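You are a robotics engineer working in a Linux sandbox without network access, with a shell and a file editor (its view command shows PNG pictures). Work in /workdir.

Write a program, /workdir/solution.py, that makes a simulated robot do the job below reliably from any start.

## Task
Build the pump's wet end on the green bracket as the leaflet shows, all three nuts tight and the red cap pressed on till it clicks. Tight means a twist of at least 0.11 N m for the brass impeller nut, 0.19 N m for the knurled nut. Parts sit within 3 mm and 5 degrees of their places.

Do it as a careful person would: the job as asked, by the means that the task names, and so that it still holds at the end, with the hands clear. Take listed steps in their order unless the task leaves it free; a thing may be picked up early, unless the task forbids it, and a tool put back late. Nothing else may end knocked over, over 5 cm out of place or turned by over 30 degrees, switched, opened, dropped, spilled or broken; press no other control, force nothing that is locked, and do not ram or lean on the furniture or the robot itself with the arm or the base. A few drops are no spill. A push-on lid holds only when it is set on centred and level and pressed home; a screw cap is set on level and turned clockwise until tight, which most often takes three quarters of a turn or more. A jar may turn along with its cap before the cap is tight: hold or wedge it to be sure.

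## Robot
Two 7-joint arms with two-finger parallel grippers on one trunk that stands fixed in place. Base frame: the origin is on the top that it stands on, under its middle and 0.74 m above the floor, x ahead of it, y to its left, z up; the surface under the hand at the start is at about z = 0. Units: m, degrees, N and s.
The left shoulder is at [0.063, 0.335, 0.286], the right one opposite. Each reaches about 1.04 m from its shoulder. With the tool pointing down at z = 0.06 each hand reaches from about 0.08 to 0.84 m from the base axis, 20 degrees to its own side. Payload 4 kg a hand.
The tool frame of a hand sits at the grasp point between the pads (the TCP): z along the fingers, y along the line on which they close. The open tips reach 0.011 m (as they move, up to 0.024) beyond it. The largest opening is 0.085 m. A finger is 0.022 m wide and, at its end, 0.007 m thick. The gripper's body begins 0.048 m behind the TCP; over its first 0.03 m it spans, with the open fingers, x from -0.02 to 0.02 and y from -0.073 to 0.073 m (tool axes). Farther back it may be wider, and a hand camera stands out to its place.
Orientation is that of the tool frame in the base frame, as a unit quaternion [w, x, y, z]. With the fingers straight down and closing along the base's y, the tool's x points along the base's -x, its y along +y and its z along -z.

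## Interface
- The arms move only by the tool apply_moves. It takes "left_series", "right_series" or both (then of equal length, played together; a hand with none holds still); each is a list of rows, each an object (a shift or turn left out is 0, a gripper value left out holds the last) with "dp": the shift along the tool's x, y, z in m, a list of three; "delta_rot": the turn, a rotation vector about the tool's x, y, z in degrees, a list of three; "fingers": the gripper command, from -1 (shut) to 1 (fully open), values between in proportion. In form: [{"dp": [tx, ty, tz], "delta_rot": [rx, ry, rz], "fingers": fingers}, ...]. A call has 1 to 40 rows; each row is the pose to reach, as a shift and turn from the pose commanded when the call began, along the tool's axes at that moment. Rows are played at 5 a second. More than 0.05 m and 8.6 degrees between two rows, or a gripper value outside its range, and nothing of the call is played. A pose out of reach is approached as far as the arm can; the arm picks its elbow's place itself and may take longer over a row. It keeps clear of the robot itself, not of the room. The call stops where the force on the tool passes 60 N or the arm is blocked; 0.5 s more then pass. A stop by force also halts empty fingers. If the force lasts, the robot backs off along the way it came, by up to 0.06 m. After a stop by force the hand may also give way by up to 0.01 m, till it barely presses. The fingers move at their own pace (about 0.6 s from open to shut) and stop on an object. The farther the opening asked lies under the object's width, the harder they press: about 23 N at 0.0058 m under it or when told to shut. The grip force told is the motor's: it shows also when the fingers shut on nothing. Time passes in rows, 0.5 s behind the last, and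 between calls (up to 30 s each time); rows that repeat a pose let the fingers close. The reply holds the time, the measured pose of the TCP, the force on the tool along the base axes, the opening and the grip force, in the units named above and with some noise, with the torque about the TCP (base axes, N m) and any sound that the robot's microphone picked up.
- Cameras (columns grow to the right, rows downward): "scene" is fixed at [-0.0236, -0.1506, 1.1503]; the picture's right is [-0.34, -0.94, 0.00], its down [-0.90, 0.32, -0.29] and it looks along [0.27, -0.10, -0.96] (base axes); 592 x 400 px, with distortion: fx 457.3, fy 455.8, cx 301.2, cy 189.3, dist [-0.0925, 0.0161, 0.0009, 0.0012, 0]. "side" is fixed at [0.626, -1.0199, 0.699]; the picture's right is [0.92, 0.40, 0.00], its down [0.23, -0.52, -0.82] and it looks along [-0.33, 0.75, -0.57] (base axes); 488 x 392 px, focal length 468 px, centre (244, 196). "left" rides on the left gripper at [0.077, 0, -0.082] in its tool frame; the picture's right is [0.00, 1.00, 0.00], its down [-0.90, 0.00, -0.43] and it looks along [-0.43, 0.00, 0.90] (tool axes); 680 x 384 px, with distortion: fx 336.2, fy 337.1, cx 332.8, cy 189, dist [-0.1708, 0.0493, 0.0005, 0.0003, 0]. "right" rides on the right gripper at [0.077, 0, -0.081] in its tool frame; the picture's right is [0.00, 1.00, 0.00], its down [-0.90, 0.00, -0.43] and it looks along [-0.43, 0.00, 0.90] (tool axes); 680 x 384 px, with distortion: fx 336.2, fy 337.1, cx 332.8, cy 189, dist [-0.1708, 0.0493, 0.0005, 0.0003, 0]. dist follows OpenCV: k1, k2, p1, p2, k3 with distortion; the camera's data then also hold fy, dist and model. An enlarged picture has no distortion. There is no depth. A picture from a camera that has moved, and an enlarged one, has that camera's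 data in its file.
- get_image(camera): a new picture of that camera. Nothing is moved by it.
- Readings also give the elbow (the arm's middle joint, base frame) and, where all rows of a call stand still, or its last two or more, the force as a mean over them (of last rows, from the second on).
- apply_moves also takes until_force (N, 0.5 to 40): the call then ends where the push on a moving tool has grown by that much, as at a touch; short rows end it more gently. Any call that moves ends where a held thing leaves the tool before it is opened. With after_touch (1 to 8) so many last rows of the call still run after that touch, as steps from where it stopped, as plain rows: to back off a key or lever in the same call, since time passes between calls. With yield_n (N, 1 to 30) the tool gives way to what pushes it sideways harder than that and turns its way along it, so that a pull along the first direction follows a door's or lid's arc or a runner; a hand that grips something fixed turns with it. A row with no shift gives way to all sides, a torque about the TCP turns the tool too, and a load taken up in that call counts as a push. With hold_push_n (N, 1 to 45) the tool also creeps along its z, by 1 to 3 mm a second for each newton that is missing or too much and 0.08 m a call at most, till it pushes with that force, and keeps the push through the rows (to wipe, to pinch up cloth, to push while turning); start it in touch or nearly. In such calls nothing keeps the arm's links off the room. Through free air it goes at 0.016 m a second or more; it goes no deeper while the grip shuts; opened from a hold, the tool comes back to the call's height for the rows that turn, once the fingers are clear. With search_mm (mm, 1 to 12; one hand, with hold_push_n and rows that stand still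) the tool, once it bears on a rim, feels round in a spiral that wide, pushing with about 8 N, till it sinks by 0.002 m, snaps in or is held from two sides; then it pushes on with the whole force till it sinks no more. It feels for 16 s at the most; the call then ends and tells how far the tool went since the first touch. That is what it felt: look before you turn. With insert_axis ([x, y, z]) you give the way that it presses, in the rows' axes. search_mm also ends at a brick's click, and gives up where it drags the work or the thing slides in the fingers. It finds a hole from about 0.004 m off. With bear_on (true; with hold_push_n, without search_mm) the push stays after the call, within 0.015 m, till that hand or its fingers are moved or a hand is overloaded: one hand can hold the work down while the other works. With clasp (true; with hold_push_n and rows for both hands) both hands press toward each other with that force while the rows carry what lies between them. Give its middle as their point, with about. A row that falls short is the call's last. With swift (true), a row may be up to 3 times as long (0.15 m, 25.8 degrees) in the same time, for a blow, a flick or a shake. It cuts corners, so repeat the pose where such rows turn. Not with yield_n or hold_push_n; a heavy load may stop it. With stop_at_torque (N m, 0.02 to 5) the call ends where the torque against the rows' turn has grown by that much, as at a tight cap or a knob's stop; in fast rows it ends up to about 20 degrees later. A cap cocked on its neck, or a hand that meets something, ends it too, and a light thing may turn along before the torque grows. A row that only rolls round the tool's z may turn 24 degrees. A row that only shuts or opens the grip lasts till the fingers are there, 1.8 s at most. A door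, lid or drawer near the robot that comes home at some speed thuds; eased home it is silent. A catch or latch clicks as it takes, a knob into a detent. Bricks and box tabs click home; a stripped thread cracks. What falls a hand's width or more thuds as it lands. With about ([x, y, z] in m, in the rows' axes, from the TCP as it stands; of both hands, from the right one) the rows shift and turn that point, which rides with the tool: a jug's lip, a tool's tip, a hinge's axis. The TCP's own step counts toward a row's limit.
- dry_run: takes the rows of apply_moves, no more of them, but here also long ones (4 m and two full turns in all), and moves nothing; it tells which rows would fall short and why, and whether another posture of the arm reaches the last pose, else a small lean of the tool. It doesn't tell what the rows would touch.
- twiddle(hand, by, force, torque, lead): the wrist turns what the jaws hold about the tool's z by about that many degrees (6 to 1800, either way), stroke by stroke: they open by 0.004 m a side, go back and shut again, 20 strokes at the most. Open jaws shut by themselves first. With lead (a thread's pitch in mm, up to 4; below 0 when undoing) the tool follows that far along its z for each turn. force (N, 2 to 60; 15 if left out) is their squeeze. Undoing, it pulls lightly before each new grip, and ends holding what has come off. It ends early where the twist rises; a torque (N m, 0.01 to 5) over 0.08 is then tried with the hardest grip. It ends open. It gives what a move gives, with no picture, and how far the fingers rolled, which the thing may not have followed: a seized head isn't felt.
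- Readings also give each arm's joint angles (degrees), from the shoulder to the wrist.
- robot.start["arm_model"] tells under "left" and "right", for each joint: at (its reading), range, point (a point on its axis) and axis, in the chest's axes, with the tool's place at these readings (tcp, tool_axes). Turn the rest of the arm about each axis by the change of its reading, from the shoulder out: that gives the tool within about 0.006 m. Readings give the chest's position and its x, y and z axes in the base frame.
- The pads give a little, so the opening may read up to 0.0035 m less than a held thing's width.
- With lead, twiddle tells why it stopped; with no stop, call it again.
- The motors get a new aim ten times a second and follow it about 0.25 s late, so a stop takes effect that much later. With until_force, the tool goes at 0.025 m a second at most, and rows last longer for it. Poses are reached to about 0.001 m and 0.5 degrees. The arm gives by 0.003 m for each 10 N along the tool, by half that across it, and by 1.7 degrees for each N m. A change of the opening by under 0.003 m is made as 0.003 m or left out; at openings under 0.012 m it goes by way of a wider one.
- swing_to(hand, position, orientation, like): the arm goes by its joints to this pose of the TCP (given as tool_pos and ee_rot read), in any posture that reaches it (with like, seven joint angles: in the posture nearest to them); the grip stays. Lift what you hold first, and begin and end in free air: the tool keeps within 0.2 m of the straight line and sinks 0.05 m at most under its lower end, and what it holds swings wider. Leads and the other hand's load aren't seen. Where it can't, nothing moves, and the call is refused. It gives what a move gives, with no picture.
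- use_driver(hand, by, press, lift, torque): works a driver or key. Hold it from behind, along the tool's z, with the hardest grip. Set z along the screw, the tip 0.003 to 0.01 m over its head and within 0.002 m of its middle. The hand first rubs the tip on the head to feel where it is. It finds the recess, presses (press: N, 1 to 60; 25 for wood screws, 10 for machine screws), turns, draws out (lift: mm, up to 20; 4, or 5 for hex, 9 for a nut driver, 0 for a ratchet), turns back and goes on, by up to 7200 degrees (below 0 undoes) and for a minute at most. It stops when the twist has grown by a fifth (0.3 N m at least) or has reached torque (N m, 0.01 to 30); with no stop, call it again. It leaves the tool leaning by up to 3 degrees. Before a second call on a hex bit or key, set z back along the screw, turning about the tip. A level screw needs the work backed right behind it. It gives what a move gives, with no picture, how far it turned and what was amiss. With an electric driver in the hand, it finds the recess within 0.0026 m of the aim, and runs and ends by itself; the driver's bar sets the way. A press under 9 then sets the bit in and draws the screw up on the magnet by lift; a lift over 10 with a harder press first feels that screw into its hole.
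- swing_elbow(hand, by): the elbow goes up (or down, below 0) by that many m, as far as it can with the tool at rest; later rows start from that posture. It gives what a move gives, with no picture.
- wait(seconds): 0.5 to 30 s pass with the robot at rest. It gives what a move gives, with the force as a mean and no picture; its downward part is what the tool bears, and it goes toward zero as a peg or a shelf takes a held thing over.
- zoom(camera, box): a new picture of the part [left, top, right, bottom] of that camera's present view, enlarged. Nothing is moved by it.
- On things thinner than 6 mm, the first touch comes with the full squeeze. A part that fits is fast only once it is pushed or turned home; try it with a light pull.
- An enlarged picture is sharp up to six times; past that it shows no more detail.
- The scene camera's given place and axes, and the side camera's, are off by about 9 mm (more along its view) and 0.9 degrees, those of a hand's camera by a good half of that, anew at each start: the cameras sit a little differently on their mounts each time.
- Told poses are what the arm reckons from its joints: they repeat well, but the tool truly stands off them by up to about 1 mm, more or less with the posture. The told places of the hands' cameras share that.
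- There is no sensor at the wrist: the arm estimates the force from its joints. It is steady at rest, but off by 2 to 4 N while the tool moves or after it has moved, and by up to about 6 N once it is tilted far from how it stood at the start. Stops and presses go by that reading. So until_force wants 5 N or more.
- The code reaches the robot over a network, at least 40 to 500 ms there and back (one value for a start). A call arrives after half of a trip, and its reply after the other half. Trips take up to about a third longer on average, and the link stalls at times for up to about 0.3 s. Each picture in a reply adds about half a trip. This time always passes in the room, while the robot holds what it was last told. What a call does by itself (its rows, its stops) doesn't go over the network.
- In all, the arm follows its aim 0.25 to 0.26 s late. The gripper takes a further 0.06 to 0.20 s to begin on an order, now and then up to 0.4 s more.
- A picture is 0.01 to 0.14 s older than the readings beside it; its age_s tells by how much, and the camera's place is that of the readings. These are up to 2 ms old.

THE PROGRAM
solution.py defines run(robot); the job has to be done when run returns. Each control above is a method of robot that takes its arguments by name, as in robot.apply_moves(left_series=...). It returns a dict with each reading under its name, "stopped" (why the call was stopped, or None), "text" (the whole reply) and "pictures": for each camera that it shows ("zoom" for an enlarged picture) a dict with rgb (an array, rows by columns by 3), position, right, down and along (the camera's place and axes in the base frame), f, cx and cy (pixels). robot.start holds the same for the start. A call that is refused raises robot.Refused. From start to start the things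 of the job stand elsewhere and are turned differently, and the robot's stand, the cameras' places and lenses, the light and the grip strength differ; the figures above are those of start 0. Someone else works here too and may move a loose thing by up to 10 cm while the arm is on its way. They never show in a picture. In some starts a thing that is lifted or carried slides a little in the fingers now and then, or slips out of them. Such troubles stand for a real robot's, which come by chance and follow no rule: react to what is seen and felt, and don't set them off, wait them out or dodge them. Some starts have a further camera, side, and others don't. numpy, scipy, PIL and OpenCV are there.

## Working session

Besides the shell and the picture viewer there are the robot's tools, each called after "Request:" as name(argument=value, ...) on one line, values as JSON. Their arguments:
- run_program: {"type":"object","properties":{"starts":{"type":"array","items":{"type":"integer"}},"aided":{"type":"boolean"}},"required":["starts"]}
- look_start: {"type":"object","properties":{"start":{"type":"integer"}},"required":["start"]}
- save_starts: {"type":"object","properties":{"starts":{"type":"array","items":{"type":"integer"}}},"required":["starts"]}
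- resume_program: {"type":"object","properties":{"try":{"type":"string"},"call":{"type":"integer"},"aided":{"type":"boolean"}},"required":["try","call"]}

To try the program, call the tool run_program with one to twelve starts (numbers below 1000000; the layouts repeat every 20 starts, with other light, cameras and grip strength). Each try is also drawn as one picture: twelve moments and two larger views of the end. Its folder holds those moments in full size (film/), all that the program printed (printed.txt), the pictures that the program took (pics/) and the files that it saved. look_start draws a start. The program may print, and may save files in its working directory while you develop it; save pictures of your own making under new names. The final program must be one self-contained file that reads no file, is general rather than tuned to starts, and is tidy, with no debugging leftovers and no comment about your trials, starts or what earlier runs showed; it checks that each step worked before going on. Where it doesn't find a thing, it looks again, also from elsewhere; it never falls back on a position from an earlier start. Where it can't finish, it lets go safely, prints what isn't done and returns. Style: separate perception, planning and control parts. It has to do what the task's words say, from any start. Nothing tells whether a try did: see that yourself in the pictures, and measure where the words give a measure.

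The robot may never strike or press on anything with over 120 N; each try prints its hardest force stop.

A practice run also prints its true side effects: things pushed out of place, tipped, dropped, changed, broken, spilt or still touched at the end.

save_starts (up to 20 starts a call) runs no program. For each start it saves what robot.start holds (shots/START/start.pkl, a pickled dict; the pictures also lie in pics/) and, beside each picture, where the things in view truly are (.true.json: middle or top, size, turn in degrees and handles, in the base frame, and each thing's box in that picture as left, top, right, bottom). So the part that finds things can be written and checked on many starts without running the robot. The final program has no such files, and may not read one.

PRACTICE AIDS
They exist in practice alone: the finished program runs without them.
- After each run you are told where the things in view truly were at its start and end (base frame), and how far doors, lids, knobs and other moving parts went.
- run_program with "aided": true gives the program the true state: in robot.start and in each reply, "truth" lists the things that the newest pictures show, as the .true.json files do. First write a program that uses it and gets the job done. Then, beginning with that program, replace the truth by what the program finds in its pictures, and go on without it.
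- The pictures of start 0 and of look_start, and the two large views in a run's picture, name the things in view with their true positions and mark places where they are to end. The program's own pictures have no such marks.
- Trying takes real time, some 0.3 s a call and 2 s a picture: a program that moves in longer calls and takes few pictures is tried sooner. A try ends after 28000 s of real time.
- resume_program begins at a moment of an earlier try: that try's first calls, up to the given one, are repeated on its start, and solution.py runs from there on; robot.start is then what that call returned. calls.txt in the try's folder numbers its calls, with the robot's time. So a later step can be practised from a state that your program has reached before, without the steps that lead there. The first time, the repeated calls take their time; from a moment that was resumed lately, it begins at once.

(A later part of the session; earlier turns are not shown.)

Request:
run_program(starts=[208,209,210,211,212,213,214,215,216,217,218,219])

```text
start 208: the program ran to its end; ended at 1262 s after 516 calls; force stops 0; side effects: none; picture: runs/054_start208/film.png
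truly, at the start (base frame, m): ceramic seal ring middle [0.422, 0.149, 0.005], turned 96.0 degrees; spring seal middle [0.294, -0.029, 0.008], turned -150.0 degrees; steel seal chamber middle [0.417, 0.249, 0.014], turned -123.0 degrees; impeller middle [0.314, 0.32, 0.011], turned 151.0 degrees; impeller middle [0.354, 0.417, 0.011], turned 36.0 degrees; impeller middle [0.238, 0.439, 0.011], turned -155.0 degrees; diffuser ring middle [0.235, -0.3, 0.013], turned -118.0 degrees; diffuser ring middle [0.094, -0.05, 0.013], turned -3.0 degrees; inlet cover middle [0.354, -0.149, 0.027], turned -129.0 degrees; brass impeller nut middle [0.219, 0.154, 0.008], turned 98.0 degrees; knurled nut middle [0.316, -0.277, 0.009], turned -28.0 degrees; knurled nut middle [0.207, -0.036, 0.009], turned -173.0 degrees; red dust cap middle [0.16, 0.151, 0.008], turned -88.0 degrees; leaflet middle [0.63, 0.078, 0.133], turned -90.0 degrees
truly, at the end (base frame, m): ceramic seal ring middle [0.32, 0.1, 0.038], turned 25.0 degrees; spring seal middle [0.32, 0.1, 0.051], turned -140.0 degrees; steel seal chamber middle [0.32, 0.1, 0.048], turned 177.0 degrees; impeller middle [0.32, 0.1, 0.092], turned 151.0 degrees; impeller middle [0.32, 0.1, 0.07], turned -90.0 degrees; impeller middle [0.32, 0.1, 0.114], turned 89.0 degrees; diffuser ring middle [0.32, 0.1, 0.07], turned 147.0 degrees; diffuser ring middle [0.32, 0.1, 0.092], turned -53.0 degrees; inlet cover middle [0.319, 0.099, 0.129], turned -90.0 degrees; brass impeller nut middle [0.32, 0.1, 0.134], turned -173.0 degrees; knurled nut middle [0.32, 0.152, 0.126], turned 2.0 degrees; knurled nut middle [0.32, 0.048, 0.127], turned -85.0 degrees; red dust cap middle [0.319, 0.099, 0.152], turned -73.0 degrees
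The wet end is built.
real 827 cpu 44

start 209: the program ran to its end; ended at 1184 s after 501 calls; force stops 0; side effects: none; picture: runs/054_start209/film.png
truly, at the start (base frame, m): ceramic seal ring middle [0.538, 0.107, 0.005], turned -108.0 degrees; spring seal middle [0.297, 0.204, 0.008], turned 75.0 degrees; steel seal chamber middle [0.349, 0.302, 0.014], turned -64.0 degrees; impeller middle [0.368, 0.445, 0.011], turned 121.0 degrees; impeller middle [0.541, 0.223, 0.011], turned -32.0 degrees; impeller middle [0.554, 0.415, 0.011], turned -91.0 degrees; diffuser ring middle [0.262, -0.138, 0.013], turned 41.0 degrees; diffuser ring middle [0.057, 0.175, 0.013], turned 179.0 degrees; inlet cover middle [0.117, -0.056, 0.027], turned 44.0 degrees; brass impeller nut middle [0.48, 0.07, 0.008], turned -124.0 degrees; knurled nut middle [0.173, -0.092, 0.009], turned -121.0 degrees; knurled nut middle [0.21, 0.1, 0.009], turned -70.0 degrees; red dust cap middle [0.34, -0.077, 0.008], turned -16.0 degrees; leaflet middle [0.581, -0.098, 0.133], turned -136.0 degrees
truly, at the end (base frame, m): ceramic seal ring middle [0.368, 0.127, 0.038], turned -89.0 degrees; spring seal middle [0.368, 0.128, 0.051], turned 21.0 degrees; steel seal chamber middle [0.368, 0.128, 0.048], turned -34.0 degrees; impeller middle [0.367, 0.127, 0.092], turned 103.0 degrees; impeller middle [0.367, 0.127, 0.114], turned -18.0 degrees; impeller middle [0.368, 0.127, 0.07], turned -77.0 degrees; diffuser ring middle [0.367, 0.128, 0.071], turned 87.0 degrees; diffuser ring middle [0.367, 0.128, 0.092], turned -105.0 degrees; inlet cover middle [0.367, 0.128, 0.129], turned 45.0 degrees; brass impeller nut middle [0.368, 0.127, 0.133], turned -146.0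 degrees; knurled nut middle [0.331, 0.091, 0.127], turned 44.0 degrees; knurled nut middle [0.404, 0.164, 0.126], turned -105.0 degrees; red dust cap middle [0.367, 0.128, 0.152], turned 1.0 degrees
The wet end is built.
real 837 cpu 43

start 210: the program ran to its end; ended at 1414 s after 644 calls; force stops 0; side effects: none; picture: runs/054_start210/film.png
truly, at the start (base frame, m): ceramic seal ring middle [0.415, 0.143, 0.005], turned 41.0 degrees; spring seal middle [0.06, 0.07, 0.008], turned -20.0 degrees; steel seal chamber middle [0.404, -0.166, 0.014], turned 40.0 degrees; impeller middle [0.301, 0.112, 0.011], turned -37.0 degrees; impeller middle [0.169, 0.008, 0.011], turned -166.0 degrees; impeller middle [0.259, -0.096, 0.011], turned 19.0 degrees; diffuser ring middle [0.444, -0.075, 0.013], turned -88.0 degrees; diffuser ring middle [0.673, -0.025, 0.013], turned -78.0 degrees; inlet cover middle [0.768, 0.114, 0.027], turned -39.0 degrees; brass impeller nut middle [0.741, -0.079, 0.008], turned 153.0 degrees; knurled nut middle [0.522, 0.154, 0.009], turned -173.0 degrees; knurled nut middle [0.603, -0.031, 0.009], turned -100.0 degrees; red dust cap middle [0.622, -0.168, 0.008], turned -14.0 degrees; leaflet middle [0.431, 0.307, 0.133], turned -4.0 degrees
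truly, at the end (base frame, m): ceramic seal ring middle [0.4, 0.021, 0.038], turned 67.0 degrees; spring seal middle [0.4, 0.02, 0.051], turned -90.0 degrees; steel seal chamber middle [0.4, 0.02, 0.048], turned 54.0 degrees; impeller middle [0.4, 0.02, 0.114], turned 179.0 degrees; impeller middle [0.4, 0.02, 0.07], turned -180.0 degrees; impeller middle [0.4, 0.02, 0.092], turned -120.0 degrees; diffuser ring middle [0.4, 0.02, 0.093], turned 1.0 degrees; diffuser ring middle [0.4, 0.021, 0.071], turned -79.0 degrees; inlet cover middle [0.4, 0.02, 0.129], turned 180.0 degrees; brass impeller nut middle [0.4, 0.02, 0.134], turned -3.0 degrees; knurled nut middle [0.348, 0.02, 0.126], turned 144.0 degrees; knurled nut middle [0.452, 0.02, 0.127], turned -138.0 degrees; red dust cap middle [0.4, 0.02, 0.152], turned -18.0 degrees; leaflet middle [0.431, 0.307, 0.133], turned -4.0 degrees
Trouble with the inlet cover: it is no longer as it was.
Trouble with the inlet cover: it is no longer as it was.
The wet end is built.
real 984 cpu 65

start 211: the program ran to its end; ended at 467 s after 305 calls; force stops 0; side effects: none; picture: runs/054_start211/film.png
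truly, at the start (base frame, m): ceramic seal ring middle [0.077, 0.157, 0.005], turned 49.0 degrees; spring seal middle [0.172, 0.232, 0.008], turned 122.0 degrees; steel seal chamber middle [-0.065, 0.231, 0.014], turned 109.0 degrees; impeller middle [0.341, 0.022, 0.011], turned 159.0 degrees; impeller middle [0.315, 0.108, 0.011], turned -57.0 degrees; impeller middle [0.033, -0.107, 0.011], turned -72.0 degrees; diffuser ring middle [0.176, -0.09, 0.013], turned -151.0 degrees; diffuser ring middle [0.372, -0.386, 0.013], turned -152.0 degrees; inlet cover middle [0.414, -0.144, 0.027], turned -66.0 degrees; brass impeller nut middle [0.085, 0.107, 0.008], turned 101.0 degrees; knurled nut middle [0.287, -0.252, 0.009], turned -106.0 degrees; knurled nut middle [0.574, -0.069, 0.009], turned 130.0 degrees; red dust cap middle [0.57, -0.318, 0.008], turned 59.0 degrees; leaflet middle [0.462, 0.216, 0.133], turned -47.0 degrees
truly, at the end (base frame, m): ceramic seal ring middle [0.226, 0.014, 0.039], turned -145.0 degrees; spring seal middle [0.226, 0.014, 0.051], turned 36.0 degrees; steel seal chamber middle [0.226, 0.014, 0.048], turned 139.0 degrees; impeller middle [0.341, 0.022, 0.011], turned 159.0 degrees; impeller middle [0.315, 0.108, 0.011], turned -57.0 degrees; impeller middle [0.033, -0.107, 0.011], turned -72.0 degrees; diffuser ring middle [0.176, -0.09, 0.013], turned -151.0 degrees; diffuser ring middle [0.372, -0.386, 0.013], turned -152.0 degrees; inlet cover middle [0.414, -0.144, 0.027], turned -66.0 degrees; brass impeller nut middle [0.085, 0.107, 0.008], turned 101.0 degrees; knurled nut middle [0.287, -0.252, 0.009], turned -106.0 degrees; knurled nut middle [0.574, -0.069, 0.009], turned 130.0 degrees; red dust cap middle [0.57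, -0.318, 0.008], turned 59.0 degrees
 impeller: the robot refused swing_to: it found no way there; nothing moved.
Trouble with the impeller: the robot refused swing_to: it found no way there; nothing moved.
Trouble with the impeller: the robot refused swing_to: it found no way there; nothing moved.
Trouble with the impeller: the robot refused swing_to: it found no way there; nothing moved.
Trouble with the impeller: the robot refused swing_to: it found no way there; nothing moved.
Trouble with the impeller: the robot refused swing_to: it found no way there; nothing moved.
Trouble with the impeller: the robot refused swing_to: it found no way there; nothing moved.
Trouble with the impeller: the robot refused swing_to: it found no way there; nothing moved.
Trouble with the impeller: the robot refused swing_to: it found no way there; nothing moved.
Trouble with the impeller: the robot refused swing_to: it found no way there; nothing moved.
Trouble with the impeller: the robot refused swing_to: it found no way there; nothing moved.
Trouble with the impeller: the robot refused swing_to: it found no way there; nothing moved.
Trouble with the impeller: the robot refused swing_to: it found no way there; nothing moved.
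Trouble with the impeller: the robot refused swing_to: it found no way there; nothing moved.
Trouble with the impeller: the robot refused swing_to: it found no way there; nothing moved.
Trouble with the impeller: the robot refused swing_to: it found no way there; nothing moved.
Trouble with the impeller: the robot refused swing_to: it found no way there; nothing moved.
Trouble with the impeller: the robot refused swing_to: it found no way there; nothing moved.
Trouble with the impeller: the robot refused swing_to: it found no way there; nothing moved.
Trouble with the impeller: the robot refused swing_to: it found no way there; nothing moved.
Trouble with the impeller: the robot refused swing_to: it found no way there; nothing moved.
Trouble with the impeller: the robot refused swing_to: it found no way there; nothing moved.
Trouble with the impeller: the robot refused swing_to: it found no way there; nothing moved.
Trouble with the impeller: the robot refused swing_to: it found no way there; nothing moved.
Trouble with the impeller: the robot refused swing_to: it found no way there; nothing moved.
Stopping: the impeller could not be managed.
Not done: impeller, diffuser ring, impeller, diffuser ring, impeller, brass nut, inlet cover, knurled nut, knurled nut, red cap.
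real 397 cpu 106

start 212: the program did not end by itself; ended at 5878 s after 4780 calls; force stops 0; side effects: none; picture: runs/054_start212/film.png
truly, at the start (base frame, m): ceramic seal ring middle [0.274, 0.298, 0.005], turned 20.0 degrees; spring seal middle [0.27, -0.077, 0.008], turned -90.0 degrees; steel seal chamber middle [0.427, 0.197, 0.014], turned 118.0 degrees; impeller middle [0.19, 0.36, 0.011], turned 104.0 degrees; impeller middle [0.202, 0.223, 0.011], turned 12.0 degrees; impeller middle [0.101, 0.151, 0.011], turned 59.0 degrees; diffuser ring middle [0.202, -0.26, 0.013], turned -174.0 degrees; diffuser ring middle [0.141, -0.136, 0.013], turned -90.0 degrees; inlet cover middle [0.393, -0.189, 0.027], turned -87.0 degrees; brass impeller nut middle [0.319, -0.154, 0.008], turned 7.0 degrees; knurled nut middle [0.297, -0.306, 0.009], turned 18.0 degrees; knurled nut middle [0.229, -0.184, 0.009], turned 93.0 degrees; red dust cap middle [0.122, 0.059, 0.008], turned -152.0 degrees; leaflet middle [0.588, 0.031, 0.133], turned -90.0 degrees
truly, at the end (base frame, m): ceramic seal ring middle [0.27, 0.05, 0.038], turned 2.0 degrees; spring seal middle [0.27, 0.05, 0.051], turned 77.0 degrees; steel seal chamber middle [0.27, 0.05, 0.048], turned 103.0 degrees; impeller middle [0.27, 0.05, 0.114], turned 27.0 degrees; impeller middle [0.27, 0.05, 0.092], turned 28.0 degrees; impeller middle [0.27, 0.05, 0.07], turned 88.0 degrees; diffuser ring middle [0.27, 0.049, 0.092], turned -180.0 degrees; diffuser ring middle [0.27, 0.05, 0.07], turned -139.0 degrees; inlet cover middle [0.271, 0.05, 0.129], turned 90.0 degrees; brass impeller nut middle [0.27, 0.05, 0.133], turned 33.0 degrees; knurled nut middle [0.302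, -0.017, 0.022], turned -147.0 degrees; knurled nut middle [0.27, -0.002, 0.128], turned 135.0 degrees; red dust cap middle [0.122, 0.059, 0.008], turned -152.0 degrees; leaflet middle [0.588, 0.031, 0.133], turned -90.0 degrees
Trouble with the knurled nut: the knurled nut left the fingers.
Trouble with the knurled nut: the knurled nut left the fingers.
Trouble with the knurled nut: none is to be seen within reach.
Trouble with the knurled nut: it is no longer as it was.
Trouble with the knurled nut: it is no longer as it was.
Trouble with the knurled nut: it is no longer as it was.
Trouble with the knurled nut: none is to be seen within reach.
Trouble with the knurled nut: none is to be seen within reach.
Trouble with the knurled nut: it is no longer as it was.
Trouble with the knurled nut: it is no longer as it was.
Trouble with the knurled nut: it is no longer as it was.
Trouble with the knurled nut: it is no longer as it was.
Trouble with the knurled nut: it is no longer as it was.
Trouble with the knurled nut: it is no longer as it was.
Trouble with the knurled nut: none is to be seen within reach.
Trouble with the knurled nut: it is no longer as it was.
Trouble with the knurled nut: it is no longer as it was.
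Trouble with the knurled nut: none is to be seen within reach.
Trouble with the knurled nut: it is no longer as it was.
Trouble with the knurled nut: it is no longer as it was.
Trouble with the knurled nut: none is to be seen within reach.
Trouble with the knurled nut: it is no longer as it was.
Trouble with the knurled nut: it is no longer as it was.
Trouble with the knurled nut: it is no longer as it was.
Trouble with the knurled nut: none is to be seen within reach.
Trouble with the knurled nut: none is to be seen within reach.
Trouble with the knurled nut: none is to be seen within reach.
Trouble with the knurled nut: none is to be seen within reach.
Trouble with the knurled nut: none is to be seen within reach.
Trouble with the knurled nut: none is to be seen within reach.
Trouble with the knurled nut: none is to be seen within reach.
Trouble with the knurled nut: none is to be seen within reach.
Stopping: the knurled nut could not be managed.
Not done: knurled nut, red cap.
real 4407 cpu 1395

start 213: the program ran to its end; ended at 1403 s after 557 calls; force stops 0; side effects: none; picture: runs/054_start213/film.png
truly, at the start (base frame, m): ceramic seal ring middle [0.473, -0.084, 0.005], turned 74.0 degrees; spring seal middle [0.403, 0.152, 0.008], turned 164.0 degrees; steel seal chamber middle [0.124, -0.117, 0.014], turned 4.0 degrees; impeller middle [0.171, 0.21, 0.011], turned 12.0 degrees; impeller middle [0.414, -0.017, 0.011], turned 100.0 degrees; impeller middle [0.239, -0.031, 0.011], turned 143.0 degrees; diffuser ring middle [0.417, -0.2, 0.013], turned -76.0 degrees; diffuser ring middle [0.119, -0.565, 0.013], turned -113.0 degrees; inlet cover middle [0.167, -0.392, 0.027], turned -72.0 degrees; brass impeller nut middle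 [0.42, -0.36, 0.008], turned 39.0 degrees; knurled nut middle [0.222, -0.237, 0.009], turned -12.0 degrees; knurled nut middle [0.132, -0.218, 0.009], turned -89.0 degrees; red dust cap middle [0.443, -0.286, 0.008], turned 155.0 degrees; leaflet middle [0.633, -0.143, 0.133], turned -90.0 degrees; diffuser carton middle [0.64, 0.33, 0.06], turned -86.0 degrees
truly, at the end (base frame, m): ceramic seal ring middle [0.32, -0.201, 0.038], turned -173.0 degrees; spring seal middle [0.32, -0.2, 0.051], turned 119.0 degrees; steel seal chamber middle [0.32, -0.201, 0.048], turned -12.0 degrees; impeller middle [0.32, -0.2, 0.114], turned 85.0 degrees; impeller middle [0.32, -0.2, 0.07], turned 86.0 degrees; impeller middle [0.32, -0.2, 0.092], turned -155.0 degrees; diffuser ring middle [0.32, -0.2, 0.071], turned -157.0 degrees; diffuser ring middle [0.32, -0.2, 0.092], turned 27.0 degrees; inlet cover middle [0.32, -0.2, 0.129], turned -90.0 degrees; knurled nut middle [0.32, -0.148, 0.126], turned -69.0 degrees; knurled nut middle [0.32, -0.252, 0.127], turned 2.0 degrees; red dust cap middle [0.32, -0.2, 0.152], turned 140.0 degrees; leaflet middle [0.633, -0.143, 0.133], turned -90.0 degrees
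The wet end is built.
real 905 cpu 49

start 214: the program ran to its end; ended at 1383 s after 565 calls; force stops 0; side effects: none; picture: runs/054_start214/film.png
truly, at the start (base frame, m): ceramic seal ring middle [0.281, 0.182, 0.005], turned -96.0 degrees; spring seal middle [0.079, 0.031, 0.008], turned 43.0 degrees; steel seal chamber middle [0.022, 0.179, 0.014], turned 23.0 degrees; impeller middle [0.225, 0.403, 0.011], turned -152.0 degrees; impeller middle [0.198, 0.231, 0.011], turned -27.0 degrees; impeller middle [0.401, 0.173, 0.011], turned -70.0 degrees; diffuser ring middle [0.131, -0.069, 0.013], turned -117.0 degrees; diffuser ring middle [0.17, 0.039, 0.013], turned -97.0 degrees; inlet cover middle [0.353, -0.342, 0.027], turned 105.0 degrees; brass impeller nut middle [0.383, 0.092, 0.008], turned -8.0 degrees; knurled nut middle [0.275, -0.342, 0.009], turned 159.0 degrees; knurled nut middle [0.324, -0.098, 0.009], turned 112.0 degrees; red dust cap middle [0.272, -0.207, 0.008], turned -152.0 degrees; leaflet middle [0.572, 0.058, 0.133], turned -89.0 degrees; diffuser carton middle [0.59, 0.58, 0.06], turned -86.0 degrees
truly, at the end (base frame, m): ceramic seal ring middle [0.27, 0.05, 0.038], turned -130.0 degrees; spring seal middle [0.27, 0.05, 0.051], turned -17.0 degrees; steel seal chamber middle [0.27, 0.05, 0.048], turned -171.0 degrees; impeller middle [0.27, 0.05, 0.092], turned 28.0 degrees; impeller middle [0.27, 0.05, 0.07], turned -92.0 degrees; diffuser ring middle [0.27, 0.05, 0.071], turned -167.0 degrees; diffuser ring middle [0.27, 0.05, 0.093], turned -58.0 degrees; inlet cover middle [0.27, 0.05, 0.129], turned -90.0 degrees; knurled nut middle [0.27, 0.102, 0.126], turned 154.0 degrees;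 knurled nut middle [0.27, -0.002, 0.127], turned -33.0 degrees; red dust cap middle [0.27, 0.051, 0.152], turned -146.0 degrees; leaflet middle [0.572, 0.058, 0.133], turned -89.0 degrees
Trouble with the ceramic seal ring: it is no longer as it was.
The wet end is built.
real 917 cpu 51

start 215: the program ran to its end; ended at 1318 s after 541 calls; force stops 0; side effects: none; picture: runs/054_start215/film.png
truly, at the start (base frame, m): ceramic seal ring middle [0.16, 0.061, 0.005], turned 127.0 degrees; spring seal middle [0.107, -0.124, 0.008], turned 54.0 degrees; steel seal chamber middle [0.235, -0.049, 0.014], turned 60.0 degrees; impeller middle [0.636, -0.179, 0.011], turned -142.0 degrees; impeller middle [0.443, 0.029, 0.011], turned 45.0 degrees; impeller middle [0.315, -0.098, 0.011], turned -155.0 degrees; diffuser ring middle [0.351, -0.351, 0.013], turned -51.0 degrees; diffuser ring middle [0.612, -0.282, 0.013], turned -140.0 degrees; inlet cover middle [0.747, -0.423, 0.027], turned -145.0 degrees; brass impeller nut middle [0.365, -0.032, 0.008], turned 86.0 degrees; knurled nut middle [0.632, -0.361, 0.009], turned -33.0 degrees; knurled nut middle [0.526, -0.457, 0.009], turned 45.0 degrees; red dust cap middle [0.557, -0.096, 0.008], turned 24.0 degrees; leaflet middle [0.672, 0.005, 0.133], turned -46.0 degrees
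truly, at the end (base frame, m): ceramic seal ring middle [0.439, -0.199, 0.038], turned 83.0 degrees; spring seal middle [0.439, -0.198, 0.051], turned 25.0 degrees; steel seal chamber middle [0.438, -0.198, 0.048], turned -75.0 degrees; impeller middle [0.438, -0.198, 0.114], turned -106.0 degrees; impeller middle [0.438, -0.198, 0.07], turned 74.0 degrees; impeller middle [0.438, -0.198, 0.092], turned 76.0 degrees; diffuser ring middle [0.438, -0.198, 0.092], turned -87.0 degrees; diffuser ring middle [0.438, -0.198, 0.071], turned -115.0 degrees; inlet cover middle [0.439, -0.198, 0.129], turned -45.0 degrees; brass impeller nut middle [0.438, -0.198, 0.134], turned 140.0 degrees; knurled nut middle [0.402, -0.161, 0.127], turned 45.0 degrees; knurled nut middle [0.475, -0.235, 0.126], turned 18.0 degrees; red dust cap middle [0.439, -0.198, 0.152], turned 144.0 degrees
Trouble with the knurled nut: the knurled nut left the fingers.
Trouble with the knurled nut: it turns too hard, or the strokes slip, at about 0.17 N m.
The wet end is built.
real 936 cpu 49

start 216: the program ran to its end; ended at 1246 s after 526 calls; force stops 0; side effects: none; picture: runs/054_start216/film.png
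truly, at the start (base frame, m): ceramic seal ring middle [0.329, 0.395, 0.005], turned -162.0 degrees; spring seal middle [0.194, 0.347, 0.008], turned 66.0 degrees; steel seal chamber middle [0.164, 0.417, 0.014], turned -71.0 degrees; impeller middle [0.451, 0.15, 0.011], turned 0.0 degrees; impeller middle [0.452, 0.3, 0.011], turned 114.0 degrees; impeller middle [0.252, 0.256, 0.011], turned -71.0 degrees; diffuser ring middle [0.189, -0.262, 0.013], turned 65.0 degrees; diffuser ring middle [0.378, -0.228, 0.013], turned 118.0 degrees; inlet cover middle [0.182, 0.068, 0.027], turned -27.0 degrees; brass impeller nut middle [0.431, 0.22, 0.008], turned 57.0 degrees; knurled nut middle [0.442, 0.037, 0.009], turned -34.0 degrees; knurled nut middle [0.289, -0.141, 0.009], turned -138.0 degrees; red dust cap middle [0.476, -0.129, 0.008], turned -169.0 degrees; leaflet middle [0.629, 0.135, 0.133], turned -91.0 degrees
truly, at the end (base frame, m): ceramic seal ring middle [0.32, 0.1, 0.038], turned 104.0 degrees; spring seal middle [0.32, 0.1, 0.051], turned 57.0 degrees; steel seal chamber middle [0.321, 0.1, 0.048], turned -119.0 degrees; impeller middle [0.32, 0.1, 0.092], turned 26.0 degrees; impeller middle [0.32, 0.1, 0.07], turned -34.0 degrees; impeller middle [0.32, 0.1, 0.114], turned -95.0 degrees; diffuser ring middle [0.32, 0.1, 0.093], turned 44.0 degrees; diffuser ring middle [0.321, 0.1, 0.071], turned 98.0 degrees; inlet cover middle [0.319, 0.101, 0.129], turned -90.0 degrees; brass impeller nut middle [0.32, 0.1, 0.133], turned 131.0 degrees; knurled nut middle [0.32, 0.152, 0.126], turned -98.0 degrees; knurled nut middle [0.32, 0.048, 0.127], turned 150.0 degrees; red dust cap middle [0.319, 0.101, 0.152], turned 176.0 degrees
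Trouble with the diffuser ring: the diffuser ring left the fingers.
Trouble with the knurled nut: the knurled nut left the fingers.
The wet end is built.
real 834 cpu 51

start 217: the program ran to its end; ended at 1428 s after 516 calls; force stops 0; side effects: none; picture: runs/054_start217/film.png
truly, at the start (base frame, m): ceramic seal ring middle [0.668, 0.201, 0.005], turned -155.0 degrees; spring seal middle [0.371, 0.251, 0.008], turned 116.0 degrees; steel seal chamber middle [0.486, 0.406, 0.014], turned 50.0 degrees; impeller middle [0.544, 0.13, 0.011], turned 136.0 degrees; impeller middle [0.169, 0.138, 0.011], turned -120.0 degrees; impeller middle [0.436, 0.169, 0.011], turned 132.0 degrees; diffuser ring middle [0.124, -0.063, 0.013], turned -139.0 degrees; diffuser ring middle [0.42, -0.008, 0.013], turned -84.0 degrees; inlet cover middle [-0.072, -0.15, 0.027], turned -45.0 degrees; brass impeller nut middle [0.323, 0.172, 0.008], turned -68.0 degrees; knurled nut middle [0.155, -0.27, 0.009], turned -162.0 degrees; knurled nut middle [0.161, -0.133, 0.009], turned 154.0 degrees; red dust cap middle [0.263, 0.276, 0.008], turned 160.0 degrees; leaflet middle [0.564, -0.109, 0.133], turned -135.0 degrees
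truly, at the end (base frame, m): ceramic seal ring middle [0.297, 0.056, 0.038], turned 136.0 degrees; spring seal middle [0.297, 0.056, 0.051], turned 16.0 degrees; steel seal chamber middle [0.298, 0.057, 0.048], turned 79.0 degrees; impeller middle [0.297, 0.057, 0.07], turned 164.0 degrees; impeller middle [0.297, 0.057, 0.114], turned -76.0 degrees; impeller middle [0.297, 0.057, 0.092], turned 164.0 degrees; diffuser ring middle [0.296, 0.057, 0.092], turned 127.0 degrees; diffuser ring middle [0.297, 0.057, 0.071], turned -119.0 degrees; inlet cover middle [0.296, 0.057, 0.129], turned 45.0 degrees; brass impeller nut middle [0.297, 0.057, 0.134], turned 2.0 degrees; knurled nut middle [0.334, 0.093, 0.126], turned 110.0 degrees; knurled nut middle [0.26, 0.02, 0.127], turned -49.0 degrees; red dust cap middle [0.296, 0.057, 0.152], turned 129.0 degrees
The wet end is built.
real 888 cpu 42

start 218: the program ran to its end; ended at 1285 s after 537 calls; force stops 0; side effects: none; picture: runs/054_start218/film.png
truly, at the start (base frame, m): ceramic seal ring middle [0.379, -0.395, 0.005], turned -150.0 degrees; spring seal middle [0.316, 0.031, 0.008], turned 40.0 degrees; steel seal chamber middle [0.27, -0.024, 0.014], turned -130.0 degrees; impeller middle [0.302, 0.111, 0.011], turned 2.0 degrees; impeller middle [0.193, -0.232, 0.011], turned 109.0 degrees; impeller middle [0.364, -0.068, 0.011], turned -103.0 degrees; diffuser ring middle [0.356, -0.304, 0.013], turned -52.0 degrees; diffuser ring middle [0.514, -0.338, 0.013], turned -145.0 degrees; inlet cover middle [0.514, -0.128, 0.027], turned 169.0 degrees; brass impeller nut middle [0.425, 0.046, 0.008], turned -154.0 degrees; knurled nut middle [0.541, -0.58, 0.009], turned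 123.0 degrees; knurled nut middle [0.588, -0.241, 0.009], turned -62.0 degrees; red dust cap middle [0.536, -0.503, 0.008], turned 38.0 degrees; leaflet middle [0.658, 0.01, 0.133], turned -46.0 degrees
truly, at the end (base frame, m): ceramic seal ring middle [0.438, -0.198, 0.038], turned -110.0 degrees; spring seal middle [0.439, -0.198, 0.051], turned -46.0 degrees; steel seal chamber middle [0.439, -0.197, 0.048], turned 140.0 degrees; impeller middle [0.439, -0.198, 0.092], turned 12.0 degrees; impeller middle [0.438, -0.198, 0.114], turned 12.0 degrees; impeller middle [0.438, -0.198, 0.07], turned 132.0 degrees; diffuser ring middle [0.439, -0.198, 0.092], turned 28.0 degrees; diffuser ring middle [0.439, -0.198, 0.071], turned -136.0 degrees; inlet cover middle [0.439, -0.197, 0.129], turned 134.0 degrees; brass impeller nut middle [0.438, -0.198, 0.133], turned -64.0 degrees; knurled nut middle [0.475, -0.235, 0.127], turned 51.0 degrees; knurled nut middle [0.402, -0.161, 0.126], turned -43.0 degrees; red dust cap middle [0.438, -0.197, 0.152], turned 67.0 degrees
Trouble with the brass nut: it lies askew in the fingers.
The wet end is built.
real 881 cpu 49

start 219: the program ran to its end; ended at 1489 s after 598 calls; force stops 0; side effects: none; picture: runs/054_start219/film.png
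truly, at the start (base frame, m): ceramic seal ring middle [0.241, -0.131, 0.005], turned -28.0 degrees; spring seal middle [0.395, 0.131, 0.008], turned 128.0 degrees; steel seal chamber middle [0.346, -0.109, 0.014], turned -107.0 degrees; impeller middle [0.247, -0.039, 0.011], turned 103.0 degrees; impeller middle [0.224, 0.038, 0.011], turned 143.0 degrees; impeller middle [0.086, 0.09, 0.011], turned 82.0 degrees; diffuser ring middle [0.558, -0.099, 0.013], turned 13.0 degrees; diffuser ring middle [0.79, 0.078, 0.013], turned 104.0 degrees; inlet cover middle [0.575, 0.08, 0.027], turned -31.0 degrees; brass impeller nut middle [0.692, -0.236, 0.008], turned 175.0 degrees; knurled nut middle [0.439, -0.144, 0.009], turned 157.0 degrees; knurled nut middle [0.627, -0.114, 0.009], turned -128.0 degrees; red dust cap middle [0.48, 0.184, 0.008], turned 90.0 degrees; leaflet middle [0.444, 0.327, 0.133], turned 1.0 degrees
truly, at the end (base frame, m): ceramic seal ring middle [0.4, 0.02, 0.038], turned -84.0 degrees; spring seal middle [0.4, 0.02, 0.051], turned 66.0 degrees; steel seal chamber middle [0.4, 0.019, 0.048], turned -137.0 degrees; impeller middle [0.4, 0.02, 0.092], turned 120.0 degrees; impeller middle [0.4, 0.02, 0.07], turned 180.0 degrees; impeller middle [0.4, 0.02, 0.114], turned 60.0 degrees; diffuser ring middle [0.4, 0.02, 0.071], turned 21.0 degrees; diffuser ring middle [0.401, 0.019, 0.093], turned 65.0 degrees; inlet cover middle [0.399, 0.02, 0.129], turned 0.0 degrees; brass impeller nut middle [0.4, 0.02, 0.134], turned -5.0 degrees; knurled nut middle [0.452, 0.02, 0.127], turned -160.0 degrees; knurled nut middle [0.348, 0.02, 0.126], turned 162.0 degrees; red dust cap middle [0.399, 0.02, 0.152], turned 146.0 degrees; leaflet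 middle [0.444, 0.327, 0.133], turned 1.0 degrees
The wet end is built.
real 970 cpu 46
```

```bash
cd /workdir; ls -la runs/054_start212 | head; awk '/=== step 2/,0' runs/054_start211/trace.txt | grep -a -v -E "recognise|scan" | cut -c1-210 | grep -a -n -E "swing|Trouble|===|take|dry|apply" | sed -n 1,60p | tail -42
```

```text
total 1246424
drwxr-xr-x   4 agent agent       4096 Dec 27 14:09 .
drwxr-xr-x 144 agent agent       4096 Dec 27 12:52 ..
-rw-r--r--   1 agent agent      98102 Jan  1  1970 calls.txt
drwxr-xr-x   2 agent agent       4096 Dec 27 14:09 film
-rw-r--r--   1 agent agent    1549901 Jan  1  1970 film.png
-rw-r--r--   1 agent agent 1273911919 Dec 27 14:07 log.pkl
drwxr-xr-x   2 agent agent     229376 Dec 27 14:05 pics
-rw-r--r--   1 agent agent       2021 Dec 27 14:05 printed.txt
-rw-r--r--   1 agent agent     133126 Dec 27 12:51 solution.py
21:  #196 t=305.2 apply l n=4  p=[172.0, 161.3, 394.1] yaw=89.7 F=[0.3, 1.6, -2.6] w=59.5 q=[-83, 15, -150, 101, 9, 95, 23] 
22:  #197 t=311.1 apply l n=26  p=[213.9, 1.7, 180.9] yaw=45.0 F=[-0.6, 0.7, -0.9] w=59.5 q=[-80, -27, -145, 105, 4, 60, 66] 
25:  #200 t=313.1 apply l n=3  p=[212.8, 2.6, 170.4] yaw=45.0 F=[-1.2, 0.5, -2.5] w=59.5 q=[-80, -28, -145, 106, 3, 58, 66] 
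26:  #201 t=314.6 apply l n=4  p=[213.3, 1.6, 169.7] yaw=45.0 F=[-0.1, 0.1, -2.6] w=59.5 q=[-80, -28, -145, 106, 3, 58, 66] 
27:  #202 t=316.1 apply l n=4  p=[212.4, 1.7, 170.0] yaw=45.0 F=[0.0, 0.1, -2.4] w=59.5 q=[-79, -28, -145, 106, 3, 58, 66] 
28:  #203 t=317.6 apply l n=4  p=[212.6, 2.0, 169.6] yaw=45.0 F=[-0.4, 0.0, -2.9] w=59.5 q=[-79, -28, -145, 106, 3, 58, 66] 
29:  #204 t=322.6 apply l n=11 {'until_force': 10} p=[213.4, 2.5, 69.8] yaw=45.0 F=[1.0, 0.5, -1.0] w=59.5 q=[-83, -39, -149, 112, -2, 42, 66] 
30:  #205 t=323.9 apply l n=3  p=[213.4, 2.3, 70.0] yaw=45.0 F=[1.0, 0.4, -1.0] w=59.5 q=[-83, -39, -149, 112, -2, 42, 66] 
31:  #206 t=325.4 apply l n=4  p=[212.5, 1.8, 69.9] yaw=45.0 F=[2.3, 1.1, -2.5] w=59.5 q=[-83, -39, -149, 112, -2, 42, 66] 
32:  #207 t=326.9 apply l n=4  p=[212.4, 2.3, 69.5] yaw=45.0 F=[0.8, 1.6, -2.3] w=59.5 q=[-83, -39, -149, 112, -2, 42, 66] 
33:  #208 t=328.4 apply l n=4  p=[212.8, 2.2, 69.5] yaw=45.0 F=[0.3, 1.4, -1.0] w=59.5 q=[-83, -39, -149, 112, -2, 42, 66] 
34:  #209 t=329.9 apply l n=4 {'until_force': 8} p=[213.6, 2.2, 63.1] yaw=45.0 F=[0.8, 1.8, 3.0] w=59.5 q=[-83, -40, -149, 112, -2, 41, 66] 
35:  #210 t=331.6 apply l n=2  p=[213.7, 2.2, 63.0] yaw=44.9 F=[-0.1, 1.6, 0.4] w=68.8 q=[-83, -40, -149, 112, -2, 41, 67] 
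36:  #211 t=333.7 apply l n=7  p=[212.8, 2.3, 180.3] yaw=44.9 F=[0.4, 0.5, -0.9] w=68.8 q=[-79, -27, -144, 105, 3, 60, 66] 
38:=== step 3 impeller call 212 real 273
39:  #213 t=338.6 apply l n=7  p=[237.0, -6.2, 420.0] yaw=47.6 F=[-0.3, -1.3, -1.5] w=68.8 q=[-92, -12, -142, 75, -7, 96, 81] 
40:Trouble with the impeller: the robot refused swing_to: it found no way there; nothing moved.
41:  #214 t=339.8 apply l n=2  p=[237.0, -6.3, 439.9] yaw=47.6 F=[-0.2, 0.1, -1.5] w=68.8 q=[-92, -12, -141, 71, -7, 100, 81] 
42:  #215 t=343.0 apply l n=1  p=[237.1, -6.2, 420.1] yaw=47.6 F=[-0.7, 0.4, 0.7] w=68.8 q=[-91, -12, -140, 75, -7, 96, 81] 
43:Trouble with the impeller: the robot refused swing_to: it found no way there; nothing moved.
44:  #216 t=344.3 apply l n=2  p=[236.6, -5.9, 440.4] yaw=47.6 F=[-0.2, 1.1, -1.6] w=68.8 q=[-91, -12, -140, 71, -8, 100, 82] 
45:  #217 t=347.4 apply l n=1  p=[236.8, -6.1, 419.7] yaw=47.6 F=[-0.1, 0.0, 0.0] w=68.8 q=[-90, -12, -139, 75, -8, 96, 82] 
46:Trouble with the impeller: the robot refused swing_to: it found no way there; nothing moved.
47:  #218 t=348.6 apply l n=2  p=[236.9, -6.5, 440.3] yaw=47.6 F=[0.0, 1.1, -0.6] w=68.8 q=[-92, -12, -141, 71, -7, 100, 81] 
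48:  #219 t=351.6 apply l n=1  p=[237.0, -6.3, 420.1] yaw=47.6 F=[-0.4, 1.1, -0.6] w=68.8 q=[-91, -12, -141, 75, -7, 96, 81] 
49:Trouble with the impeller: the robot refused swing_to: it found no way there; nothing moved.
50:  #220 t=352.9 apply l n=2  p=[236.6, -6.0, 440.4] yaw=47.6 F=[-0.2, -0.5, -1.8] w=68.8 q=[-91, -12, -140, 71, -8, 100, 82] 
51:  #221 t=355.9 apply l n=1  p=[236.9, -6.0, 419.5] yaw=47.6 F=[-0.5, -1.0, -0.3] w=68.8 q=[-90, -12, -139, 75, -8, 96, 82] 
52:Trouble with the impeller: the robot refused swing_to: it found no way there; nothing moved.
53:  #222 t=357.2 apply l n=2  p=[236.9, -6.4, 440.0] yaw=47.6 F=[0.3, 1.0, -1.1] w=68.8 q=[-92, -12, -142, 71, -7, 100, 81] 
54:  #223 t=360.3 apply l n=1  p=[236.9, -6.3, 419.4] yaw=47.6 F=[-0.5, -0.5, 0.8] w=68.8 q=[-91, -12, -141, 75, -7, 96, 81] 
55:Trouble with the impeller: the robot refused swing_to: it found no way there; nothing moved.
56:  #224 t=361.5 apply l n=2  p=[237.1, -6.3, 440.6] yaw=47.6 F=[0.2, 0.4, -0.4] w=68.8 q=[-91, -12, -140, 71, -8, 100, 82] 
57:  #225 t=364.5 apply l n=1  p=[237.3, -6.5, 419.4] yaw=47.6 F=[1.2, -0.7, 1.3] w=68.8 q=[-90, -12, -140, 75, -7, 96, 82] 
58:Trouble with the impeller: the robot refused swing_to: it found no way there; nothing moved.
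59:  #226 t=365.8 apply l n=2  p=[237.1, -6.3, 440.1] yaw=47.6 F=[0.1, -0.4, -0.5] w=68.8 q=[-90, -12, -139, 71, -8, 100, 82] 
60:  #227 t=368.9 apply l n=1  p=[236.9, -5.9, 419.8] yaw=47.6 F=[0.0, -0.5, 0.1] w=68.8 q=[-92, -12, -142, 75, -7, 96, 81] 
61:Trouble with the impeller: the robot refused swing_to: it found no way there; nothing moved.
62:  #228 t=370.2 apply l n=2  p=[237.7, -5.9, 440.4] yaw=47.6 F=[0.3, 0.1, -1.6] w=68.8 q=[-92, -12, -141, 71, -7, 100, 82] 
63:  #229 t=373.2 apply l n=1  p=[237.2, -6.2, 420.2] yaw=47.6 F=[0.2, -0.1, -0.8] w=68.8 q=[-91, -12, -140, 75, -7, 96, 81] 
64:Trouble with the impeller: the robot refused swing_to: it found no way there; nothing moved.
65:  #230 t=374.5 apply l n=2  p=[236.9, -6.3, 440.1] yaw=47.6 F=[-0.5, -0.3, -1.4] w=68.8 q=[-91, -12, -140, 71, -8, 100, 82] 
```

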